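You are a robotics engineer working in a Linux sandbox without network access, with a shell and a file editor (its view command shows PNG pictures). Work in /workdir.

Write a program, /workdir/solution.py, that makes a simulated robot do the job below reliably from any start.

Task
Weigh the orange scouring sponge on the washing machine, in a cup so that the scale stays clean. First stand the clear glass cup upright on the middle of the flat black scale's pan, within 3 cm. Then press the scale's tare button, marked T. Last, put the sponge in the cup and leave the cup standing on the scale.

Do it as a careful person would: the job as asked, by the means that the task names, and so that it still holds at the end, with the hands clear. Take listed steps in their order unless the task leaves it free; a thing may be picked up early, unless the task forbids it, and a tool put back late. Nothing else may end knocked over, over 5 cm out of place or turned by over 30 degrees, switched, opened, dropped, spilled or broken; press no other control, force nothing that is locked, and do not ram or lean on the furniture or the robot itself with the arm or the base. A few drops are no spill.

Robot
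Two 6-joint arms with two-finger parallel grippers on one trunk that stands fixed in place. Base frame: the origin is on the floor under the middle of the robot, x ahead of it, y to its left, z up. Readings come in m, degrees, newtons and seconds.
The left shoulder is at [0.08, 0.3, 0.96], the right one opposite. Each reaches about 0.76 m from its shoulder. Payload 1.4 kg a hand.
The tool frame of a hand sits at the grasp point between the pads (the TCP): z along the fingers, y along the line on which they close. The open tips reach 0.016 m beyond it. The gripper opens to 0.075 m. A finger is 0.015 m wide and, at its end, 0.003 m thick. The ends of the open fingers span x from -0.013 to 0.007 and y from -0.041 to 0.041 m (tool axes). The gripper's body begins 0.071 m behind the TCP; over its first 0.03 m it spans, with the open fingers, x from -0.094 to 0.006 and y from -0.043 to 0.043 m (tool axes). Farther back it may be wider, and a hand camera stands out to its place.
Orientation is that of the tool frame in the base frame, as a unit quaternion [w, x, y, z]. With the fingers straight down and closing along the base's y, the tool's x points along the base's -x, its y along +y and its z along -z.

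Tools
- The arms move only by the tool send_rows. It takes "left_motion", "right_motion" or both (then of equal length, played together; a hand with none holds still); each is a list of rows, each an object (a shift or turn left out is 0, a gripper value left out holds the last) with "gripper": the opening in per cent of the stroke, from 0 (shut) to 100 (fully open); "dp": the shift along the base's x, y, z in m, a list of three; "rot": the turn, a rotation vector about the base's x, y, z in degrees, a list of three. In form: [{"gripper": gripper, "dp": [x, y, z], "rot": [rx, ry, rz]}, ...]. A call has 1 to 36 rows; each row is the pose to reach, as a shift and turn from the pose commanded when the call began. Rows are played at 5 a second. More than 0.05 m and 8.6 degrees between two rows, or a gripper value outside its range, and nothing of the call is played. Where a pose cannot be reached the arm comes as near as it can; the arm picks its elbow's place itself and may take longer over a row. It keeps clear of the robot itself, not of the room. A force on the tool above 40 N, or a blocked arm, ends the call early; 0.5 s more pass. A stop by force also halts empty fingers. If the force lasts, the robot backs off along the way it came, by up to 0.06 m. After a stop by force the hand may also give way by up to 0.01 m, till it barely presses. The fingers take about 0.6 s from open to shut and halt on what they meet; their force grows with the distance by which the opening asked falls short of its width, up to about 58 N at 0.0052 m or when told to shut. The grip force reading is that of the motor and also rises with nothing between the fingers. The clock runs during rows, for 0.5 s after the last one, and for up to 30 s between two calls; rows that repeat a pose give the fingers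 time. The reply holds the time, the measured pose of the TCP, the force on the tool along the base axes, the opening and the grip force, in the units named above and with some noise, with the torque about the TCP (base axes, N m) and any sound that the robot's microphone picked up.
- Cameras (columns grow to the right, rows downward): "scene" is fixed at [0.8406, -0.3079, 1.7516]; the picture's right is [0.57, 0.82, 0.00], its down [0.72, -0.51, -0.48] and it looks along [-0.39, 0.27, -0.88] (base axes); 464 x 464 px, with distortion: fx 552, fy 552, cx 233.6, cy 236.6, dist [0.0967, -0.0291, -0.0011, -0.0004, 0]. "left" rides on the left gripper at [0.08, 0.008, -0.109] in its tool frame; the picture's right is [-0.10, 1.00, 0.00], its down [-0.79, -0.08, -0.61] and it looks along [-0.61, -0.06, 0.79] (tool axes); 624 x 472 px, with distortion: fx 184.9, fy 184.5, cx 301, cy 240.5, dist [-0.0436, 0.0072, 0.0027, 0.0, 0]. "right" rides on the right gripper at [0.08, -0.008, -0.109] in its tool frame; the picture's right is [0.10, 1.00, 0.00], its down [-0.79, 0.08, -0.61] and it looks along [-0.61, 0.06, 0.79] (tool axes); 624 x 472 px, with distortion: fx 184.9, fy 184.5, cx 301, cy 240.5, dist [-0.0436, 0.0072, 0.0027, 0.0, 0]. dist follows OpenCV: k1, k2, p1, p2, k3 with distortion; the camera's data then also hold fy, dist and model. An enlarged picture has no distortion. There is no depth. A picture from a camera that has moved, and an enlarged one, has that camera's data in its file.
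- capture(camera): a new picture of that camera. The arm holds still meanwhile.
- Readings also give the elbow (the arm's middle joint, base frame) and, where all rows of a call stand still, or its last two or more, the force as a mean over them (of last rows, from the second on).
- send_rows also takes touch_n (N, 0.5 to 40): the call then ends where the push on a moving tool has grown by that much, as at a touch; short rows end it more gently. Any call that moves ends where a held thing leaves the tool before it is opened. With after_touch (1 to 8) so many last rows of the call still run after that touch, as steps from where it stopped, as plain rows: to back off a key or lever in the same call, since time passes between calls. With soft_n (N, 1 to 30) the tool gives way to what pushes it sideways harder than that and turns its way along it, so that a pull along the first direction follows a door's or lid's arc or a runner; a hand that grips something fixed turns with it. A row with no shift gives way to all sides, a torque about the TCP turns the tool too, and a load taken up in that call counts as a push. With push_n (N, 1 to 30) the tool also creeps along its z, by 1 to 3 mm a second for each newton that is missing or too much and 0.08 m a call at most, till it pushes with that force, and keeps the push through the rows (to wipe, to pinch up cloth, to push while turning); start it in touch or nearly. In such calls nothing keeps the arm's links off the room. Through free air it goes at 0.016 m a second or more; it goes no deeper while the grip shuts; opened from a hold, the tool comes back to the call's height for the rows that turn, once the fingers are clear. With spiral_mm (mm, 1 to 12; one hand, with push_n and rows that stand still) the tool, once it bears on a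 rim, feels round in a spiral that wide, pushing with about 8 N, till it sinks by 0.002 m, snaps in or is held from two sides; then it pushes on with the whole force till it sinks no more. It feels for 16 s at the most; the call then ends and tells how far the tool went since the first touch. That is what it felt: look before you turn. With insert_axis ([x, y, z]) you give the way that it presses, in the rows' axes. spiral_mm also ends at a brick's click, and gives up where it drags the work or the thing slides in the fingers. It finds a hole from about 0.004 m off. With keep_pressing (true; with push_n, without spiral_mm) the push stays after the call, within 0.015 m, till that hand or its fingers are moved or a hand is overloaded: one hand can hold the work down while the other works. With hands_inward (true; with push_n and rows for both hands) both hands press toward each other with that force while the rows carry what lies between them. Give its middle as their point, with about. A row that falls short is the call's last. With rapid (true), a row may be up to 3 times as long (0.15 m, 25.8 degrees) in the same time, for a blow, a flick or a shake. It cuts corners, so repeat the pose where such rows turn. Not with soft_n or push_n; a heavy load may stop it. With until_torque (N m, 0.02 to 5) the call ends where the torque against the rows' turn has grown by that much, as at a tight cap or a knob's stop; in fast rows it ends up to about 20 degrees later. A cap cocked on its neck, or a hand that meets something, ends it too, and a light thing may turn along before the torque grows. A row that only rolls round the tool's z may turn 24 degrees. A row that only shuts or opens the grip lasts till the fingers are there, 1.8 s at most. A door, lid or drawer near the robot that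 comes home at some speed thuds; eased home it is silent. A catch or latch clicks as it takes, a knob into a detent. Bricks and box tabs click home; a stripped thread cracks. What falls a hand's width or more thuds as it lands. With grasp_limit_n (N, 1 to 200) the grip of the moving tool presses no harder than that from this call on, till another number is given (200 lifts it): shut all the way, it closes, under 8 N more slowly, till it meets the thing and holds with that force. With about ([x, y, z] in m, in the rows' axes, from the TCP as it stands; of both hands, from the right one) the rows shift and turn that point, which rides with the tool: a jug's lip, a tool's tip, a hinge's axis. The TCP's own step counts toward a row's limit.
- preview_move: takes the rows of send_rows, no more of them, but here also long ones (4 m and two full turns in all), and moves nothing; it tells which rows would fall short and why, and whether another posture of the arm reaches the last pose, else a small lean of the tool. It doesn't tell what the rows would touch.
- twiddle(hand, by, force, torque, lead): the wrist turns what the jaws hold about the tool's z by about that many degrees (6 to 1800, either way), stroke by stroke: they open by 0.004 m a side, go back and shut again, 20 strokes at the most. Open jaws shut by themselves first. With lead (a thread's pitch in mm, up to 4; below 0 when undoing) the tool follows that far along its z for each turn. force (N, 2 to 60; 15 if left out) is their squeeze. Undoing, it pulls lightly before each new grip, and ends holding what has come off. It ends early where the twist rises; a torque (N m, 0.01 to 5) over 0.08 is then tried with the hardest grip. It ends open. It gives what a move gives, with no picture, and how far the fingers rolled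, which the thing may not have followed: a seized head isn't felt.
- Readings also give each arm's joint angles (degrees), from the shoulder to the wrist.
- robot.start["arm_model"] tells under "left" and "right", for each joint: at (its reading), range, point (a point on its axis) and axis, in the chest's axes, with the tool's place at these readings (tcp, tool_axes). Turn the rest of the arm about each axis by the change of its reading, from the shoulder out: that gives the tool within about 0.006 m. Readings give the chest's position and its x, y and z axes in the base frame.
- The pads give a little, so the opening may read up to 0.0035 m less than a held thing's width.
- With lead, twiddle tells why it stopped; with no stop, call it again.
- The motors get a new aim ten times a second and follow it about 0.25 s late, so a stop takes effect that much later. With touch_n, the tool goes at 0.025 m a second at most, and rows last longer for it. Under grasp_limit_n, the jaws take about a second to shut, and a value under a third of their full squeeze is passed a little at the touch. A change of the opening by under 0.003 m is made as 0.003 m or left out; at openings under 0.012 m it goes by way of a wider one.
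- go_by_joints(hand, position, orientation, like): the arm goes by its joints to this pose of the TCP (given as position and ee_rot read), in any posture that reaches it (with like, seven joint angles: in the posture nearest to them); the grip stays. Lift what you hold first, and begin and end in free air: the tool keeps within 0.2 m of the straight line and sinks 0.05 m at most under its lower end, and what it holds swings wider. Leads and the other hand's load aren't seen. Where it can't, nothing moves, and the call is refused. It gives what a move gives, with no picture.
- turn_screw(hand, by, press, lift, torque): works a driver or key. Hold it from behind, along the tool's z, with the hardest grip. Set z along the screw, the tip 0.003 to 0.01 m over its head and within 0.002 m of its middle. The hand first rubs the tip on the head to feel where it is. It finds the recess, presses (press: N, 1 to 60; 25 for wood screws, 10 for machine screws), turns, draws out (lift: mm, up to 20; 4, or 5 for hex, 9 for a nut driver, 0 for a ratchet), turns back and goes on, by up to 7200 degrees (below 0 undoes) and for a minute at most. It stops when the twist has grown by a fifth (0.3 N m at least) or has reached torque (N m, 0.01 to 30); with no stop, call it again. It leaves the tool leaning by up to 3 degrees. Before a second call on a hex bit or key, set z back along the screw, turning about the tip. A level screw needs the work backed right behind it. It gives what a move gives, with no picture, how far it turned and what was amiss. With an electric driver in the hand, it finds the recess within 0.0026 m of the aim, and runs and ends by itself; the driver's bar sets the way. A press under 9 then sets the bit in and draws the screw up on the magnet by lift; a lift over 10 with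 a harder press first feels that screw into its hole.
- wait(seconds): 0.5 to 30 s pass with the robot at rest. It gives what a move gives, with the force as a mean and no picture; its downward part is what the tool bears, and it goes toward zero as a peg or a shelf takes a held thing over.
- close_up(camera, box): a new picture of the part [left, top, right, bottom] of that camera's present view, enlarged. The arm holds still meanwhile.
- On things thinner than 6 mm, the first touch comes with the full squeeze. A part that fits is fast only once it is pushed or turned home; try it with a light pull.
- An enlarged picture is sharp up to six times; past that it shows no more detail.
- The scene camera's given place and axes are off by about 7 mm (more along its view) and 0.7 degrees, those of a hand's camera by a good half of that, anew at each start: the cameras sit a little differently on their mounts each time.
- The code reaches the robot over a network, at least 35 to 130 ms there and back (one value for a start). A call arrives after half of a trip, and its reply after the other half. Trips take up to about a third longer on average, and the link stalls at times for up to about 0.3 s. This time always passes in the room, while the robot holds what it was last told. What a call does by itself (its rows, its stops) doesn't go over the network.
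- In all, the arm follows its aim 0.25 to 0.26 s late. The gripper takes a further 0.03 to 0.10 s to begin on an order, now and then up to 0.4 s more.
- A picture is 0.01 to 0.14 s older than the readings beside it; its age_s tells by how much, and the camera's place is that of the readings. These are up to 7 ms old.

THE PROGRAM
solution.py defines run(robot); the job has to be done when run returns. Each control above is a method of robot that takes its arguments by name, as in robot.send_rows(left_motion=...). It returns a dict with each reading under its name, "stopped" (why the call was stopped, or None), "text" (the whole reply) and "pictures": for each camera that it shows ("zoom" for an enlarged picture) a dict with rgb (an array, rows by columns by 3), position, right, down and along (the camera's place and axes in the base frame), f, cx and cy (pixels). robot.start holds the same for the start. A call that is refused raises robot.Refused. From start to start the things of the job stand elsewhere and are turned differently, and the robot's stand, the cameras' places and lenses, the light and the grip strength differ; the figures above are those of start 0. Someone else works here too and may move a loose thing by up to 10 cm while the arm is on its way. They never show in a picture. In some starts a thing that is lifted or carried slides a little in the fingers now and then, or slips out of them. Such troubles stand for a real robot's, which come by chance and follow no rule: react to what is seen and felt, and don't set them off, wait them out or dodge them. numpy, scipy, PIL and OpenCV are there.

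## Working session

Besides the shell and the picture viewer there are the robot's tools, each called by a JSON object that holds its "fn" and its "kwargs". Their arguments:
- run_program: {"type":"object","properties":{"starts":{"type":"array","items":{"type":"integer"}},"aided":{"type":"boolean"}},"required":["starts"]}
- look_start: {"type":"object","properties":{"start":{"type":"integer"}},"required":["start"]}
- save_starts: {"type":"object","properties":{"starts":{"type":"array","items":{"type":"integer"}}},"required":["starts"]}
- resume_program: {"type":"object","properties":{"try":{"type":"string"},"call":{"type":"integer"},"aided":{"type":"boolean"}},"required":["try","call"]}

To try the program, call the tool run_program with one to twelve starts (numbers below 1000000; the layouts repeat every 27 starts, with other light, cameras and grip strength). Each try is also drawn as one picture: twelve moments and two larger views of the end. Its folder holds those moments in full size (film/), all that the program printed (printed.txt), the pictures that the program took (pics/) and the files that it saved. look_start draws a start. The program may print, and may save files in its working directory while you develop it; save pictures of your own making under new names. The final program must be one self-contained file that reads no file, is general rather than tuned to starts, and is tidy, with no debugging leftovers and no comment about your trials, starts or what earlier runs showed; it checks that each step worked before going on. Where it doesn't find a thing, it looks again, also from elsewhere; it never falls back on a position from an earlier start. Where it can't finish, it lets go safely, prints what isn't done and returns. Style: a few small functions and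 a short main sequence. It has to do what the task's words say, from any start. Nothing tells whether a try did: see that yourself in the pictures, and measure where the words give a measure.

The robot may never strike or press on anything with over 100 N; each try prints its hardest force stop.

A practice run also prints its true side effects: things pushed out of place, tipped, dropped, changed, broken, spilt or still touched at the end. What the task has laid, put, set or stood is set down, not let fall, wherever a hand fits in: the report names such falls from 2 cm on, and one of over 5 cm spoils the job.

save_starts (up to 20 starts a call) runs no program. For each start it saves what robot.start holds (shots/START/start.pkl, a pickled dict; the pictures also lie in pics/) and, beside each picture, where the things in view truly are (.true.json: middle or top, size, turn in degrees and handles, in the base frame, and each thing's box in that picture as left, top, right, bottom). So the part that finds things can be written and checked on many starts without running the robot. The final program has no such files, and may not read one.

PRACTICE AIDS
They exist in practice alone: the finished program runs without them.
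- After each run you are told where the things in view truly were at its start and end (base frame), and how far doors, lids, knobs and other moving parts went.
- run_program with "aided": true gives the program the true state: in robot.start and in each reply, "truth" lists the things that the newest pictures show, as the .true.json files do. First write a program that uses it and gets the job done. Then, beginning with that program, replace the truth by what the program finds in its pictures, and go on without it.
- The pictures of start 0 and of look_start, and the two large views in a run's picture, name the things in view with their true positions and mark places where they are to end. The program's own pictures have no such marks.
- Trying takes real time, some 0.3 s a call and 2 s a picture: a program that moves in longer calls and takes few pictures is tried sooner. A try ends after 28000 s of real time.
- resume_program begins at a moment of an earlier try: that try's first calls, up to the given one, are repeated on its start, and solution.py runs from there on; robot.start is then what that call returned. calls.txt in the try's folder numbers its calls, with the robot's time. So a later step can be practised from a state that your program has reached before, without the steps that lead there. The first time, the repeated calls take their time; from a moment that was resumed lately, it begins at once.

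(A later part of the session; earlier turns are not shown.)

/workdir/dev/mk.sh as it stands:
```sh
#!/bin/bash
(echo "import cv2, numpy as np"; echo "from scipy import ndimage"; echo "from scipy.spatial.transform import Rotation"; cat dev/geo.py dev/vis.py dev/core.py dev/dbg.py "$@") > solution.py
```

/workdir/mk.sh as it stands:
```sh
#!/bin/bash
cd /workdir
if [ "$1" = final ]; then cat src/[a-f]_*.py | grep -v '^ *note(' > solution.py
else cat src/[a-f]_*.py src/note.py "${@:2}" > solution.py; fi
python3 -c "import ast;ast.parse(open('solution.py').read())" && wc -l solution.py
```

{"fn": "run_program", "kwargs": {"starts": [28,20,16,48], "aided": true}}

```text
start 28: the program ran to its end; ended at 291 s after 217 calls; force stops 0; side effects: none; picture: runs/054_start28/film.png
truly, at the start (base frame, m): tumbler middle [0.722, 0.351, 0.896], turned 111.0 degrees; kitchen scale pan top [0.678, 0.17, 0.868], turned -90.0 degrees; kitchen scale tare button middle [0.574, 0.115, 0.869], slid to -0.0 (shut 0.0, open 0.002); scouring sponge middle [0.684, 0.023, 0.884]; tumbler top [0.722, 0.351, 0.862], turned 111.0 degrees; detergent drawer middle [0.557, 0.353, 0.767], slid to -0.0 (shut 0.0, open 0.13); washing machine programme dial middle [0.499, 0.155, 0.768], turned to 0.0 degrees (shut 0.0, open 300.0); washing machine start button middle [0.503, -0.095, 0.776], slid to -0.0 (shut 0.0, open 0.004); kitchen scale middle [0.66, 0.17, 0.859], turned -90.0 degrees; soap basket middle [0.685, 0.022, 0.88], turned -78.0 degrees; hand soap bottle middle [0.73, -0.078, 0.922], turned -90.0 degrees; hand soap pump middle [0.73, -0.096, 1.025], slid to -0.0 (shut 0.0, open 0.013)
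truly, at the end (base frame, m): tumbler middle [0.673, 0.17, 0.914], turned -136.0 degrees; kitchen scale pan top [0.678, 0.17, 0.868], turned -90.0 degrees; kitchen scale tare button middle [0.574, 0.115, 0.869], slid to -0.0 (shut 0.0, open 0.002); scouring sponge middle [0.684, 0.023, 0.884]; tumbler top [0.673, 0.17, 0.88], turned -136.0 degrees; washing machine programme dial middle [0.499, 0.155, 0.768], turned to 0.0 degrees (shut 0.0, open 300.0); detergent drawer middle [0.557, 0.353, 0.767], slid to -0.0 (shut 0.0, open 0.13)
truly, parts that move: kitchen scale tare button slides from 0 (shut) to 2 (open) mm: -0 at the start, -0 to -0 on the way, -0 at the end; detergent drawer slides from 0 (shut) to 130 (open) mm: -0 at the start, -0 to -0 on the way, -0 at the end; washing machine programme dial turns from 0 (shut) to 300 (open) degrees: 0 at the start, 0 to 0 on the way, 0 at the end; washing machine start button slides from 0 (shut) to 4 (open) mm: -0 at the start, -0 to -0 on the way, -0 at the end; hand soap pump slides from 0 (shut) to 13 (open) mm: -0 at the start, -0 to -0 on the way, -0 at the end

start 20: the program ran to its end; ended at 333 s after 242 calls; force stops 0; side effects: none; picture: runs/054_start20/film.png
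truly, at the start (base frame, m): tumbler middle [0.687, 0.018, 0.896], turned 176.0 degrees; kitchen scale pan top [0.6, -0.147, 0.868], turned -135.0 degrees; kitchen scale tare button middle [0.487, -0.112, 0.869], slid to -0.0 (shut 0.0, open 0.002); scouring sponge middle [0.5, -0.255, 0.884]; tumbler top [0.687, 0.018, 0.862], turned 176.0 degrees; hand soap bottle middle [0.461, -0.359, 0.922], turned -135.0 degrees; soap basket middle [0.5, -0.257, 0.88], turned -123.0 degrees; hand soap pump middle [0.448, -0.372, 1.025], slid to -0.0 (shut 0.0, open 0.013); washing powder box middle [0.527, -0.416, 0.956], turned -135.0 degrees; kitchen scale middle [0.587, -0.134, 0.859], turned -135.0 degrees; washing machine programme dial middle [0.463, -0.031, 0.768], turned to 0.0 degrees (shut 0.0, open 300.0); rag box middle [0.693, -0.46, 0.951], turned -135.0 degrees; detergent drawer middle [0.644, 0.068, 0.767], slid to -0.0 (shut 0.0, open 0.13)
truly, at the end (base frame, m): tumbler middle [0.603, -0.149, 0.914], turned 62.0 degrees; kitchen scale pan top [0.599, -0.148, 0.868], turned -136.0 degrees; kitchen scale tare button middle [0.487, -0.112, 0.869], slid to -0.0 (shut 0.0, open 0.002); scouring sponge middle [0.5, -0.255, 0.884]; tumbler top [0.603, -0.149, 0.88], turned 62.0 degrees; hand soap pump middle [0.448, -0.372, 1.025], slid to -0.0 (shut 0.0, open 0.013); hand soap bottle middle [0.461, -0.359, 0.922], turned -135.0 degrees; soap basket middle [0.5, -0.257, 0.88], turned -123.0 degrees; washing powder box middle [0.527, -0.416, 0.956], turned -135.0 degrees; kitchen scale middle [0.586, -0.135, 0.859], turned -136.0 degrees; washing machine programme dial middle [0.463, -0.031, 0.768], turned to 0.0 degrees (shut 0.0, open 300.0)
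truly, parts that move: kitchen scale tare button slides from 0 (shut) to 2 (open) mm: -0 at the start, -0 to -0 on the way, -0 at the end; hand soap pump slides from 0 (shut) to 13 (open) mm: -0 at the start, -0 to -0 on the way, -0 at the end; washing machine programme dial turns from 0 (shut) to 300 (open) degrees: 0 at the start, 0 to 0 on the way, 0 at the end; detergent drawer slides from 0 (shut) to 130 (open) mm: -0 at the start, -0 to -0 on the way, -0 at the end

start 16: the program ran to its end; ended at 344 s after 256 calls; force stops 0; side effects: none; picture: runs/054_start16/film.png
truly, at the start (base frame, m): tumbler middle [0.591, 0.476, 0.896], turned -40.0 degrees; kitchen scale pan top [0.528, 0.32, 0.868], turned -90.0 degrees; kitchen scale tare button middle [0.424, 0.265, 0.869], slid to -0.0 (shut 0.0, open 0.002); scouring sponge middle [0.534, 0.173, 0.884]; tumbler top [0.591, 0.476, 0.862], turned -40.0 degrees; kitchen scale middle [0.51, 0.32, 0.859], turned -90.0 degrees; washing machine programme dial middle [0.349, 0.305, 0.768], turned to 0.0 degrees (shut 0.0, open 300.0); soap basket middle [0.535, 0.172, 0.88], turned -78.0 degrees; detergent drawer middle [0.407, 0.503, 0.767], slid to -0.0 (shut 0.0, open 0.13); washing machine start button middle [0.353, 0.055, 0.776], slid to -0.0 (shut 0.0, open 0.004); hand soap bottle middle [0.58, 0.072, 0.922], turned -90.0 degrees; hand soap pump middle [0.58, 0.054, 1.025], slid to -0.0 (shut 0.0, open 0.013); washing powder box middle [0.667, 0.078, 0.956], turned -90.0 degrees; washing machine door middle [0.346, 0.304, 0.455], turned to -0.0 degrees (shut 0.0, open 92.0); rag box middle [0.815, 0.165, 0.951], turned -90.0 degrees
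truly, at the end (base frame, m): tumbler middle [0.531, 0.318, 0.914], turned -40.0 degrees; kitchen scale pan top [0.528, 0.32, 0.868], turned -90.0 degrees; kitchen scale tare button middle [0.424, 0.265, 0.869], slid to -0.0 (shut 0.0, open 0.002); scouring sponge middle [0.534, 0.173, 0.884]; tumbler top [0.531, 0.318, 0.88], turned -40.0 degrees; washing machine programme dial middle [0.349, 0.305, 0.768], turned to 0.0 degrees (shut 0.0, open 300.0); kitchen scale middle [0.51, 0.32, 0.859], turned -90.0 degrees; soap basket middle [0.535, 0.172, 0.88], turned -78.0 degrees; detergent drawer middle [0.407, 0.503, 0.767], slid to -0.0 (shut 0.0, open 0.13); washing machine start button middle [0.353, 0.055, 0.776], slid to -0.0 (shut 0.0, open 0.004); hand soap pump middle [0.58, 0.054, 1.025], slid to -0.0 (shut 0.0, open 0.013); hand soap bottle middle [0.58, 0.072, 0.922], turned -90.0 degrees
truly, parts that move: kitchen scale tare button slides from 0 (shut) to 2 (open) mm: -0 at the start, -0 to -0 on the way, -0 at the end; washing machine programme dial turns from 0 (shut) to 300 (open) degrees: 0 at the start, 0 to 0 on the way, 0 at the end; detergent drawer slides from 0 (shut) to 130 (open) mm: -0 at the start, -0 to -0 on the way, -0 at the end; washing machine start button slides from 0 (shut) to 4 (open) mm: -0 at the start, -0 to -0 on the way, -0 at the end; hand soap pump slides from 0 (shut) to 13 (open) mm: -0 at the start, -0 to -0 on the way, -0 at the end; washing machine door turns from 0 (shut) to 92 (open) degrees: -0 at the start, -0 to -0 on the way, -0 at the end

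start 48: the program crashed; ended at 146 s after 106 calls; force stops 0; side effects: none; picture: runs/054_start48/film.png
truly, at the start (base frame, m): tumbler middle [0.725, 0.088, 0.896], turned 62.0 degrees; kitchen scale pan top [0.635, -0.112, 0.868], turned -135.0 degrees; kitchen scale tare button middle [0.523, -0.077, 0.869], slid to -0.0 (shut 0.0, open 0.002); scouring sponge middle [0.535, -0.22, 0.884]; tumbler top [0.725, 0.088, 0.862], turned 62.0 degrees; hand soap bottle middle [0.496, -0.324, 0.922], turned -135.0 degrees; hand soap pump middle [0.484, -0.337, 1.025], slid to -0.0 (shut 0.0, open 0.013); soap basket middle [0.535, -0.221, 0.88], turned -123.0 degrees; washing powder box middle [0.562, -0.381, 0.956], turned -135.0 degrees; washing machine programme dial middle [0.498, 0.004, 0.768], turned to 0.0 degrees (shut 0.0, open 300.0); detergent drawer middle [0.679, 0.103, 0.767], slid to -0.0 (shut 0.0, open 0.13); kitchen scale middle [0.622, -0.099, 0.859], turned -135.0 degrees; rag box middle [0.728, -0.424, 0.951], turned -135.0 degrees
truly, at the end (base frame, m): tumbler middle [0.636, -0.114, 0.914], turned 41.0 degrees; kitchen scale pan top [0.635, -0.112, 0.868], turned -135.0 degrees; kitchen scale tare button middle [0.522, -0.078, 0.869], slid to -0.0 (shut 0.0, open 0.002); scouring sponge middle [0.535, -0.22, 0.884]; tumbler top [0.636, -0.114, 0.88], turned 41.0 degrees; kitchen scale middle [0.622, -0.099, 0.859], turned -135.0 degrees; soap basket middle [0.535, -0.221, 0.88], turned -123.0 degrees; hand soap pump middle [0.484, -0.337, 1.025], slid to -0.0 (shut 0.0, open 0.013); hand soap bottle middle [0.496, -0.324, 0.922], turned -135.0 degrees; washing powder box middle [0.562, -0.381, 0.956],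 turned -135.0 degrees; washing machine programme dial middle [0.498, 0.004, 0.768], turned to 0.0 degrees (shut 0.0, open 300.0); detergent drawer middle [0.679, 0.103, 0.767], slid to -0.0 (shut 0.0, open 0.13); rag box middle [0.728, -0.424, 0.951], turned -135.0 degrees; large basin middle [0.718, -0.415, 1.213], turned -135.0 degrees
truly, parts that move: kitchen scale tare button slides from 0 (shut) to 2 (open) mm: -0 at the start, -0 to -0 on the way, -0 at the end; hand soap pump slides from 0 (shut) to 13 (open) mm: -0 at the start, -0 to -0 on the way, -0 at the end; washing machine programme dial turns from 0 (shut) to 300 (open) degrees: 0 at the start, 0 to 0 on the way, 0 at the end; detergent drawer slides from 0 (shut) to 130 (open) mm: -0 at the start, -0 to -0 on the way, -0 at the end
Traceback (most recent call last):
  File "solution.py", line 1065, in run
    try: _run(robot)
         ~~~~^^^^^^^
  File "solution.py", line 1076, in _run
    guess = carry_cup(hand, scale, cup, target, pitch)
  File "solution.py", line 780, in carry_cup
    grip = rim_pose(hand, cup, pitch)
  File "solution.py", line 671, in rim_pose
    return pinch_pose(foot + ahead(heading, 0, -CUP_RADIUS, CUP_HEIGHT), heading, pitch, 0.021)
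  File "solution.py", line 574, in pinch_pose
    R, slope = tool_axes(heading, pitch), np.radians(pitch)
               ~~~~~~~~~^^^^^^^^^^^^^^^^
  File "solution.py", line 564, in tool_axes
    return turn(UP, heading) @ turn([0, 1, 0], 180 - pitch)
                                               ~~~~^~~~~~~
TypeError: unsupported operand type(s) for -: 'int' and 'NoneType'
```

```bash
cd /workdir; for s in 28 20 16; do echo == $s; grep -E '^(LEAN|leans|nudge|rim|   !)' runs/054_start$s/notes.txt | cut -c1-80 | sed 's/ w .*//' | tr '\n' '|'; echo; done
```

```text
== 28
rim H 53.0 off 2,1,5|rim H 51.0 off 2,1,3|LEAN 0.014 706,288,905 20|leans H 0.62 20.0 0.62 22.0 0.61 22.0|nudge H 55.0 32.82 off 0,0,1|nudge H 55.0 off -2,-4,-4|rim H 51.0 off 1,0,2|rim H 49.0 off 2,0,2|   ! 153.4 stopped in row 4 (left hand): the held thing left the tool; the comma|LEAN 0.022 665,148,914 0|rim H 48.0 off 2,2,1|rim H 47.0 off 1,1,3|LEAN 0.007 674,292,904 18|leans H 0.65 18.0 0.65 18.0 0.64 16.0|nudge H 47.0 27.65 off -1,0,0|nudge H 47.0 off -1,-3,-5|rim H 47.0 off 1,2,0|   ! 251.3 stopped in row 6 (left hand): the held thing left the tool; the comma|rim H 48.0 off 1,1,2|
== 20
rim H 65.0 off 2,2,8|rim H 41.0 off 0,2,2|rim H 57.0 off -1,2,-3|LEAN 0.014 720,-95,896 0|rim H 61.0 off 0,3,-4|rim H 38.0 off 1,3,3|rim H 48.0 off 0,2,-3|   ! 169.8 stopped in row 13 (right hand): the held thing left the tool; the com|LEAN 0.022 671,-53,905 20|leans H 0.43 22.0 0.42 24.0 0.42 20.0|nudge H 28.0 36.87 off 0,1,-1|nudge H 28.0 off 0,-2,3|rim H 57.0 off -3,1,-4|rim H 55.0 off -1,2,-2|LEAN 0.007 689,-65,904 18|leans H 0.45 18.0 0.45 18.0 0.45 20.0|nudge H 28.0 27.65 off 1,0,1|nudge H 28.0 off 0,-1,4|rim H 61.0 off 2,3,3|
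== 16
rim H 33.0 off 2,2,1|rim H 26.0 off -1,-1,-3|LEAN 0.014 556,438,905 20|leans H 0.64 20.0 0.64 22.0 0.64 22.0|nudge H 28.0 32.82 off 0,-1,-1|nudge H 28.0 off 1,-2,-1|rim H 25.0 off 1,1,1|rim H 25.0 off -1,0,-2|LEAN 0.022 489,438,905 21|leans H 0.69 20.0 0.69 22.0 0.68 24.0|nudge H 28.0 32.82 off 1,0,1|nudge H 28.0 off 0,-3,-2|rim H 25.0 off 0,1,-2|rim H 25.0 off -1,-1,-4|LEAN 0.007 531,441,904 19|leans H 0.66 20.0 0.65 22.0 0.65 18.0|nudge H 28.0 32.82 off 1,-1,0|nudge H 28.0 off 1,-2,-1|rim H 25.0 off 0,2,-3|   ! 275.8 stopped in row 7 (left hand): the held thing left the tool; the comma|leans H 0.68 16.0 0.66 18.0 0.63 18.0|nudge H 28.0 20.98 off 1,-1,0|nudge H 28.0 off -1,-2,-3|rim H 25.0 off -1,-1,-2|
```

```bash
cd /workdir && cp -r src src_055 && bash mk.sh final && wc solution.py && grep -n "note" solution.py; awk 'length>125' solution.py | head; python3 -m pyflakes solution.py
```

```text
992 solution.py
  992  5913 46102 solution.py
python3.13: No module named pyflakes
```

```bash
cd /workdir && sed -n 1,420p solution.py
```

```text
"""Weighs the sponge in the glass: stands the glass on the scale, presses tare, puts the sponge in."""
import cv2
import numpy as np
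from scipy import ndimage
from scipy.spatial.transform import Rotation

# Lengths are in metres, angles in degrees. A pose is a pair of a place and a matrix of axes.
UP, UPRIGHT = np.array([0.0, 0.0, 1.0]), np.eye(3)
TOP = 0.85

# The scale, about the middle of its plate, with x away from its display.
SCALE_SIZE, SCALE_HEIGHT = np.array([0.22, 0.17]), 0.018
DISPLAY = np.array([-0.086, 0.0]), np.array([0.024, 0.061])
PAN, TARE = np.array([0.018, 0.0, 0.0]), np.array([-0.086, -0.055, 0.003])

CUP_HEIGHT, CUP_RADIUS, CUP_FOOT, CUP_WALL, CUP_MASS = 0.0925, 0.039, 0.0342, 0.0026, 0.25

# The sponge on its long edge, about the middle of its top, with x toward its green pad.
SPONGE_LENGTH, SPONGE_HEIGHT, SPONGE_TOP = 0.072, 0.063, TOP + 0.066
FOAM = np.array([-0.0042, 0.0]), np.array([0.029, SPONGE_LENGTH])
PAD = np.array([0.0145, 0.0]), np.array([0.0084, SPONGE_LENGTH])

# The hand, in tool axes; the lag of each joint behind its aim; the give of the three lifting joints per kg m.
OPEN = 0.075
TIP, CAMERA = np.array([0.007, 0.0, 0.015]), np.array([0.088, 0.0, -0.12])
FINGER = np.array([[0.0077, 0.0201, -0.045], [0.0073, 0.0069, -0.013], [0.0069, 0.0024, 0.0147],
                   [0.006, 0.0001, 0.0153], [-0.0054, -0.0004, 0.0129], [-0.0409, 0.0009, -0.03]])
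JOINT_LAG, JOINT_GIVE = np.array([0.27, 1.0, 0.8, 0.65, 0.45, 0.35]), np.array([7.0, 7.0, 56.0])


class Unfinished(Exception):
    """A step that could not be done."""


# ---- Geometry

def unit(v):
    v = np.asarray(v, float)
    return v / np.linalg.norm(v, axis=-1, keepdims=True)


def apart(a, b):
    """Level distance between two places."""
    return np.linalg.norm((a - b)[:2])


def turn(axis, degrees):
    return Rotation.from_rotvec(np.radians(degrees) * unit(axis)).as_matrix()


def turn_between(a, b):
    """The rotation vector that takes the axes a to the axes b."""
    return Rotation.from_matrix(b @ a.T).as_rotvec(degrees=True)


def ahead(heading, forward, left=0.0, up=0.0):
    return turn(UP, heading) @ [forward, left, up]


def placed(pose, points):
    return points @ pose[1].T + pose[0]


def grid(middle, reach, step):
    """Points on a level square round a place, rows along x and columns along y."""
    ticks = step * np.arange(-round(reach / step), round(reach / step) + 1)
    return middle + np.stack(np.meshgrid(ticks, ticks, [0.0], indexing="ij"), -1)[:, :, 0]


def block(middle, reach, height):
    """27 points that fill a block round a place."""
    return middle + (np.array(list(np.ndindex(3, 3, 3))) - 1) * [reach, reach, height]


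def outside(xy, middle, size):
    """How far points lie outside a rectangle; below 0 within it."""
    return (abs(xy - middle) - size / 2).max(-1)


def strokes(corners, step):
    """Cuts a polyline into short directed strokes, (n, 2, 3)."""
    corners, out = np.asarray(corners, float), []
    for a, b in zip(corners, corners[1:]):
        line = np.linspace(a, b, max(1, round(np.linalg.norm(b - a) / step)) + 1)
        out.append(np.stack([line[:-1], line[1:]], 1))
    return np.concatenate(out)


def rectangle(middle, size, step, radius=0.0):
    """Strokes counter-clockwise round a level rectangle with rounded corners."""
    corners = []
    for k, sign in enumerate([(1, 1), (-1, 1), (-1, -1), (1, -1)]):
        for a in np.radians(90 * k + np.linspace(0, 90, 5 if radius else 1)):
            corners.append([*(middle + sign * (size / 2 - radius) + radius * np.array([np.cos(a), np.sin(a)])), 0])
    return strokes(corners + corners[:1], step)


def ring(radius, height, count):
    a = np.linspace(0, 2 * np.pi, count + 1)
    return strokes(np.c_[radius * np.cos(a), radius * np.sin(a), np.full(count + 1, height)], 1.0)


# ---- Pictures

def project(pic, points):
    d = np.asarray(points) - pic["position"]
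    depth = np.maximum(d @ pic["along"], 1e-3)
    x, y = d @ pic["right"] / depth, d @ pic["down"] / depth
    k1, k2, p1, p2, k3 = pic.get("dist", np.zeros(5))
    r2 = np.minimum(x * x + y * y, 9.0)
    g = 1 + r2 * (k1 + r2 * (k2 + r2 * k3))
    u = x * g + 2 * p1 * x * y + p2 * (r2 + 2 * x * x)
    v = y * g + p1 * (r2 + 2 * y * y) + 2 * p2 * x * y
    return np.stack([pic["cx"] + pic["f"] * u, pic["cy"] + pic.get("fy", pic["f"]) * v], -1)


def in_view(pic, lines, at=0.0):
    """Those of the strokes about a place that the picture shows."""
    uv = project(pic, at + lines.mean(1))
    return lines[((uv > 4) & (uv < np.array(pic["rgb"].shape[1::-1]) - 4)).all(1)]


def reframe(pic, R, p):
    """The picture with its camera turned by R and then shifted by p."""
    return {**pic, "position": R @ pic["position"] + p, **{k: R @ pic[k] for k in ("right", "down", "along")}}


def take(robot, camera, view, points=None):
    """A new picture; enlarged to these points, as `view` shows them, if any are given."""
    if points is None:
        return robot.capture(camera=camera)["pictures"][camera]
    size = np.array(view["rgb"].shape[1::-1])
    uv = np.clip(project(view, np.reshape(points, (-1, 3))), 0, size)
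    half = size / 2 * np.clip(max(1.15 * np.ptp(uv, axis=0) / size), 1 / 6, 1)
    middle = np.clip((uv.min(0) + uv.max(0)) / 2, half, size - half)
    return robot.close_up(camera=camera, box=[int(v) for v in (*(middle - half), *(middle + half))])["pictures"]["zoom"]


def sample(image, uv, beyond=np.nan):
    return ndimage.map_coordinates(image, [uv[..., 1], uv[..., 0]], order=1, cval=beyond)


def log_colours(rgb, blur=0.8):
    return np.log(cv2.GaussianBlur(rgb.astype(np.float32), (0, 0), blur) + 25)


def step_edge(image):
    """Strength of a step from dark to bright along a stroke's normal."""
    return lambda uv, n: sample(image, uv + n) - sample(image, uv - n)


def colour_edge(pic):
    """Strength of any change of colour across a stroke."""
    planes = log_colours(pic["rgb"]).transpose(2, 0, 1)
    return lambda uv, n: np.sqrt(sum(step_edge(plane)(uv, n) ** 2 for plane in planes) / 3)


def fit_edges(pic, strength, least, model, spread, reaches, start=0.0):
    """Moves the strokes model(x) onto the picture's edges; x has zero mean and this spread.

    Returns x and the share of the strokes that then lie on an edge."""
    spread = np.asarray(spread, float)
    x = np.zeros(len(spread)) + start
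    for reach in reaches:
        lines = model(x)
        ends = project(pic, lines)
        mid, n = project(pic, lines.mean(1)), unit((ends[:, 1] - ends[:, 0])[:, ::-1] * [-1, 1] + 1e-9)
        wide = np.maximum(2.5, reach * pic["f"] / np.linalg.norm(lines.mean(1) - pic["position"], axis=1))
        s = wide[:, None] * np.linspace(-1, 1, 4 * int(min(wide.max(), 60)) + 1)
        g = np.nan_to_num(strength(mid[:, None] + s[..., None] * n[:, None], n[:, None]))
        rows, k = np.arange(len(g)), (g * (1 - 0.4 * (s / wide[:, None]) ** 2)).argmax(1)
        found = g[rows, k] > least
        w = np.maximum(g - 0.6 * g[rows, k, None], 0) * (abs(s - s[rows, k, None]) < 2.1) + 1e-12
        edge = mid + n * ((w * s).sum(1) / w.sum(1))[:, None]

        def miss(x):
            return np.sum((project(pic, model(x).mean(1)) - edge) * n, 1) / np.maximum(0.5, wide / 5)
        for _ in range(6):
            r = miss(x)
            J = np.stack([miss(x + 1e-3 * e) - r for e in np.diag(spread)], 1) * 1e3
            w = found / (1 + r * r) ** 1.5
            x = x - spread * np.linalg.solve(J.T @ (w[:, None] * J) + np.eye(len(x)), J.T @ (w * r) + x / spread)
    return x, np.mean(found & (abs(miss(x)) < 2))


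def match(pic, image, near, reach, size, contrasts):
    """Score and pose of a level pattern that fits within `size`.

    contrasts(xy) lists pairs of its parts; of each pair the first is the brighter in the image."""
    step, best = size / 70, (0.0, (near, np.eye(3)))
    places = grid(near, reach + size / 2, step)
    plan = sample(image, project(pic, places), np.median(image)).astype(np.float32)
    for axes in (turn(UP, heading) for heading in range(0, 360, 4)):
        pairs = contrasts((grid(np.zeros(3), size / 2, step) @ axes)[..., :2])
        score = np.prod([np.maximum(cv2.filter2D(plan, -1, a / a.sum() - b / b.sum()), 0) for a, b in pairs], axis=0)
        if score.max() > best[0]:
            best = score.max(), (places.reshape(-1, 3)[score.argmax()], axes)
    return best


def refine(pic, strength, least, outline, pose, depth):
    """Fits outline(pose) of a level thing to the edges, letting its distance be off by about `depth`.

    Returns its pose, the shift along the view that its size asks for, and the share that fits."""
    sight = unit(pose[0] - pic["position"])

    def moved(x):
        return pose[0] + [x[0], x[1], 0], turn(UP, x[2]) @ pose[1]
    x, share = fit_edges(pic, strength, least, lambda x: outline(moved(x)) + x[3] * sight,
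                         [0.01, 0.01, 4, depth], [0.008, 0.005, 0.003, 0.002])
    return moved(x), x[3] * sight, share


def line_field(pic, blur):
    """At each pixel the doubled direction across the thin line there, of length 0 (none) to 1 (a clear one)."""
    slope, steps = (cv2.Sobel(image, -1, 1, 0) + 1j * cv2.Sobel(image, -1, 0, 1)
                    for image in (log_colours(pic["rgb"], blur), log_colours(cv2.medianBlur(pic["rgb"], 7), blur)))
    field, energy, steps = (ndimage.gaussian_filter(a.sum(2), blur) for a in (slope ** 2, abs(slope) ** 2, abs(steps) ** 2))
    return field / (energy + steps + 2 * np.percentile(energy, 25) + 1e-5)


def best_place(pic, field, lines, places):
    """The mean agreement with the picture's lines, and the place, at which these strokes agree best."""
    places = places.reshape(-1, 3)
    ends = project(pic, places[:, None, None] + lines)
    way = (ends[..., 1, :] - ends[..., 0, :]) @ [1, 1j] + 1e-9
    score = -(sample(field, ends.mean(-2), 0) * np.conj(way / abs(way)) ** 2).real.mean(1)
    return score.max(), places[score.argmax()]


# ---- The things in the pictures. A camera is a Hand or the Scene.

class Scene:
    def __init__(self, robot):
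        self.robot, self.view = robot, take(robot, "scene", None)

    def look(self, points=None):
        return take(self.robot, "scene", self.view, points)


def scale_strokes(scale, eye):
    """The scale's plate and display as seen from eye, dark on the same side of every stroke."""
    plate = placed(scale, rectangle(0, SCALE_SIZE, 0.006, 0.02))
    outward = np.cross(plate[:, 1] - plate[:, 0], UP)
    plate[..., 2] -= np.where(np.sum(outward * (eye - plate[:, 0]), 1) > 0, 0.004, 0.0005)[:, None]
    return np.concatenate([plate, placed(scale, rectangle(*DISPLAY, 0.004))[:, ::-1]])


def spot_scale(camera, near, reach):
    """Pose of the dark plate with its bright display, or None."""
    def contrasts(xy):
        plate, display = outside(xy, 0, SCALE_SIZE), outside(xy, *DISPLAY)
        return (abs(plate - 0.01) < 0.006, plate < -0.004), (display < 0, abs(display - 0.007) < 0.004)
    pic = camera.look()
    image = log_colours(pic["rgb"]).mean(2)
    score, pose = match(pic, image, np.r_[near[:2], TOP + SCALE_HEIGHT], reach, 0.3, contrasts)
    pose, _, share = refine(pic, step_edge(image), 0.12, lambda pose: scale_strokes(pose, pic["position"]), pose, 0.02)
    return pose if score > 0.1 and share > 0.45 else None


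def off_scale(scale, place):
    """How far a place lies beside the scale; below 0 over it."""
    return outside(((place - scale[0]) @ scale[1])[:2], 0, SCALE_SIZE)


def ground(scale, place):
    """The point on the scale's plate, or else on the machine's top, under a place."""
    return np.r_[place[:2], TOP + SCALE_HEIGHT * (off_scale(scale, place) < 0)]


def cup_strokes(foot, eye, axes=UPRIGHT):
    """The lines of the glass about its foot, as seen from eye: rim, both faces of the wall, floor and foot."""
    eye = (eye - foot) @ axes
    x = unit(eye * [1, 1, 0])
    cos = np.clip((CUP_FOOT + (CUP_RADIUS - CUP_FOOT) * eye[2] / CUP_HEIGHT) / (eye @ x), 0, 1)
    flanks = [cos * x + sign * np.sqrt(1 - cos ** 2) * np.cross(UP, x) for sign in (-1, 1)]
    sides = [strokes([(CUP_FOOT - inward) * out, (CUP_RADIUS - inward) * out + CUP_HEIGHT * UP], 0.006)
             for out in flanks for inward in (0, CUP_WALL)]
    base = ring(CUP_FOOT, 0, 48)
    lines = [ring(CUP_RADIUS, CUP_HEIGHT, 48), *sides, ring(0.032, 0.01, 20), base[base.mean(1) @ x > 0]]
    return np.concatenate(lines) @ axes.T


def check_cup(camera, foot, least=0.45, slack=0.012, axes=UPRIGHT):
    """The glass's foot if an enlarged picture shows it within about `slack` of this place, or None."""
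    pic = camera.look(placed((foot, axes), block(CUP_HEIGHT / 2 * UP, 0.04 + slack, 0.046 + slack)))
    sight = unit(foot + CUP_HEIGHT / 2 * axes[:, 2] - pic["position"])
    side = unit(np.cross(UP, sight))
    across, fits = np.array([side, np.cross(sight, side), sight]), [(0.0, foot)]
    fields = [(line_field(pic, 2.0), slack, 0.002), (line_field(pic, 0.8), 0.002, 0.0005)]
    for place in foot + sight * np.arange(-slack, slack + 0.001, 0.003)[:, None]:
        lines = in_view(pic, cup_strokes(place, pic["position"], axes), place)
        if len(lines) > 50:
            for field, reach, step in fields:
                score, place = best_place(pic, field, lines, place + grid(0, reach, step) @ across)
            fits.append((score, place))
    score, place = max(fits, key=lambda fit: fit[0])
    return place if score > least else None


def lines_round(camera, foot, reach):
    """A picture that would show a glass within reach of a place, and its thin lines."""
    pic = camera.look(block(foot + CUP_HEIGHT / 2 * UP, reach + 0.04, 0.05))
    return pic, line_field(pic, max(0.8, 0.00135 * pic["f"] / np.linalg.norm(foot - pic["position"])))


def spot_cup(camera, scale, near, reach):
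    """The foot of the upright glass within reach of a place, or None."""
    pic, field = lines_round(camera, ground(scale, near), reach)
    guesses = [best_place(pic, field, cup_strokes(tile, pic["position"])[::2], grid(tile, 0.024, 0.003))
               for tile in (ground(scale, tile) for tile in grid(near, reach, 0.048).reshape(-1, 3))]
    checked = (check_cup(camera, ground(scale, guess)) for _, guess in sorted(guesses, key=lambda g: -g[0])[:6])
    return next((foot for foot in checked if foot is not None), None)


def leaning_poses(scale):
    """The ways in which the glass can rest with one side of its foot on the scale's edge."""
    for a, b in placed(scale, rectangle(0, SCALE_SIZE, 0.01, 0.02)):
        out = np.cross(unit(b - a), UP)
        for tilt in range(16, 36, 2):
            axes = turn(np.cross(UP, out), tilt)
            yield a + SCALE_HEIGHT * (out / np.tan(np.radians(tilt)) - UP) - CUP_FOOT * axes @ out, axes


def spot_leaning_cup(camera, scale, near, reach):
    """Pose of the glass if it leans off the scale's edge within reach of a place, or None."""
    pic, field = lines_round(camera, ground(scale, near), reach)
    guesses = [(*best_place(pic, field, cup_strokes(foot, pic["position"], axes), grid(foot, 0.006, 0.002)), axes)
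               for foot, axes in leaning_poses(scale) if apart(foot, near) < reach]
    for _, guess, axes in sorted(guesses, key=lambda g: -g[0])[:3]:
        foot = check_cup(camera, guess, 0.45, 0.006, axes)
        if foot is not None:
            return foot, axes


def sponge_colours(pic):
    """1 where the picture has the sponge's orange, -1 where it has its dark green."""
    rgb = cv2.GaussianBlur(pic["rgb"].astype(np.float32), (0, 0), 1.0)
    hue, saturation, value = cv2.cvtColor(rgb, cv2.COLOR_RGB2HSV).transpose(2, 0, 1)
    orange = (abs(hue - 32) < 9.5) & (saturation > 0.55) & (value > 35)
    green = (rgb[..., 1] > 1.1 * np.sqrt(rgb[..., 0] * rgb[..., 2])) & (hue > 55) & (value < 100)
    return orange.astype(np.float32) - green


def spot_sponge(camera, near, reach):
    """Pose of the sponge standing on its long edge within reach of a place, or None."""
    def contrasts(xy):
        foam, pad = outside(xy, *FOAM), outside(xy, *PAD)
        return (foam < 0, abs(foam - 0.003) < 0.003), (foam < 0, pad < 0)
    near = np.r_[near[:2], SPONGE_TOP]
    pic = camera.look(block(near, reach + 0.04, 0.01))
    colours, red = sponge_colours(pic), cv2.GaussianBlur(pic["rgb"][..., 0].astype(np.float32), (0, 0), 1.0)
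    red = np.minimum(red / np.percentile(np.r_[red[colours > 0], 255], 85), 1.2)
    score, pose = match(pic, np.where(colours > 0, red ** 2, colours), near, reach, 0.1, contrasts)
    outline = rectangle(*FOAM, 0.002)[:, ::-1]
    pose, nearer, share = refine(pic, step_edge(red), 0.02, lambda pose: placed(pose, outline), pose, 0.003)
    return (pose[0] + nearer, pose[1]) if score > 0.45 and share > 0.6 else None


def covered(pic, points):
    """Mask of the smallest convex patch of the picture that holds these points."""
    hull = cv2.convexHull(np.clip(project(pic, np.reshape(points, (-1, 3))), -5000, 5000).astype(np.int32))
    return cv2.fillConvexPoly(np.zeros(pic["rgb"].shape[:2], np.uint8), hull, 1) > 0


def sponge_at_cup(camera, foot):
    """How much of the glass the sponge fills in the picture, and how much sticks out, as shares of the glass."""
    pic = camera.look(block(foot + CUP_HEIGHT * 0.7 * UP, 0.065, 0.075))
    glass = covered(pic, foot + np.r_[ring(CUP_FOOT, 0, 24), ring(CUP_RADIUS + 0.002, CUP_HEIGHT + 0.002, 24)])
    patches, _ = ndimage.label(ndimage.binary_opening(sponge_colours(pic) > 0, iterations=3))
    sponge = np.isin(patches, patches[glass & (patches > 0)])
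    return np.sum(sponge & glass) / max(1, glass.sum()), np.sum(sponge & ~glass) / max(1, glass.sum())


# ---- The arm

class Chain:
    """Closed-form kinematics of one arm, built from its arm model."""

    def __init__(self, model, chest):
        point, axis = np.array(model["point"]) + chest, np.array(model["axis"])
        tcp, axes = np.array(model["tcp"]) + chest, np.array(model["tool_axes"]).T
        along = np.linalg.lstsq(np.c_[axis[5], -axis[6]], point[6] - point[5], rcond=None)[0][0]
        wrist = point[5] + along * axis[5]
        self.base = np.r_[point[0][:2], point[1][2]]
        self.ahead, *self.links = np.linalg.norm(np.diff([self.base, *point[[1, 3, 4]], wrist], axis=0), axis=1)
        self.wrist = axes.T @ (wrist - tcp)
        joints = [0, 1, 3, 4, 5, 6]
        self.low, self.high = np.array(model["range"])[joints].T + self.angles(tcp, axes) - np.array(model["at"])[joints]
        self.low[2] = 0.0

    def angles(self, p, R):
        """Joint angles for a pose, or for the nearest one that leaves the elbow a little bent."""
        upper, fore, link = self.links
        w = p + R @ self.wrist - self.base
        heading = np.arctan2(w[1], w[0])
        slope, swing, roll = Rotation.from_matrix(turn(UP, -np.degrees(heading)) @ R).as_euler("YXZ")
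        slope %= 2 * np.pi
        out, up = np.hypot(*w[:2]) - self.ahead - link * np.sin(slope), w[2] - link * np.cos(slope)
        elbow = np.arccos(np.clip((out ** 2 + up ** 2 - upper ** 2 - fore ** 2) / (2 * upper * fore), -1, 0.995))
        lift = np.arctan2(out, up) - np.arctan2(fore * np.sin(elbow), upper + fore * np.cos(elbow))
        return np.degrees([heading, lift, elbow, slope - lift - elbow, -swing, roll])

    def pose(self, q):
        slopes = np.radians(np.cumsum(q[1:4]))
        R = turn(UP, q[0]) @ Rotation.from_euler("YXZ", [sum(q[1:4]), -q[4], q[5]], degrees=True).as_matrix()
        w = ahead(q[0], self.ahead + self.links @ np.sin(slopes), 0, self.links @ np.cos(slopes))
        return self.base + w - R @ self.wrist, R

    def sag(self, q):
        """How far the joints give under a kilogram in the hand."""
        joints = self.ahead + np.cumsum([0, *(self.links[:2] * np.sin(np.radians(np.cumsum(q[1:3]))))])
        return np.r_[0, JOINT_GIVE * (apart(self.pose(q)[0], self.base) - joints), 0, 0]


class Hand:
    """One arm. Its pose p, R is the reading, corrected by what its camera has seen."""

    def __init__(self, robot, side):
        self.robot, self.side = robot, side
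```

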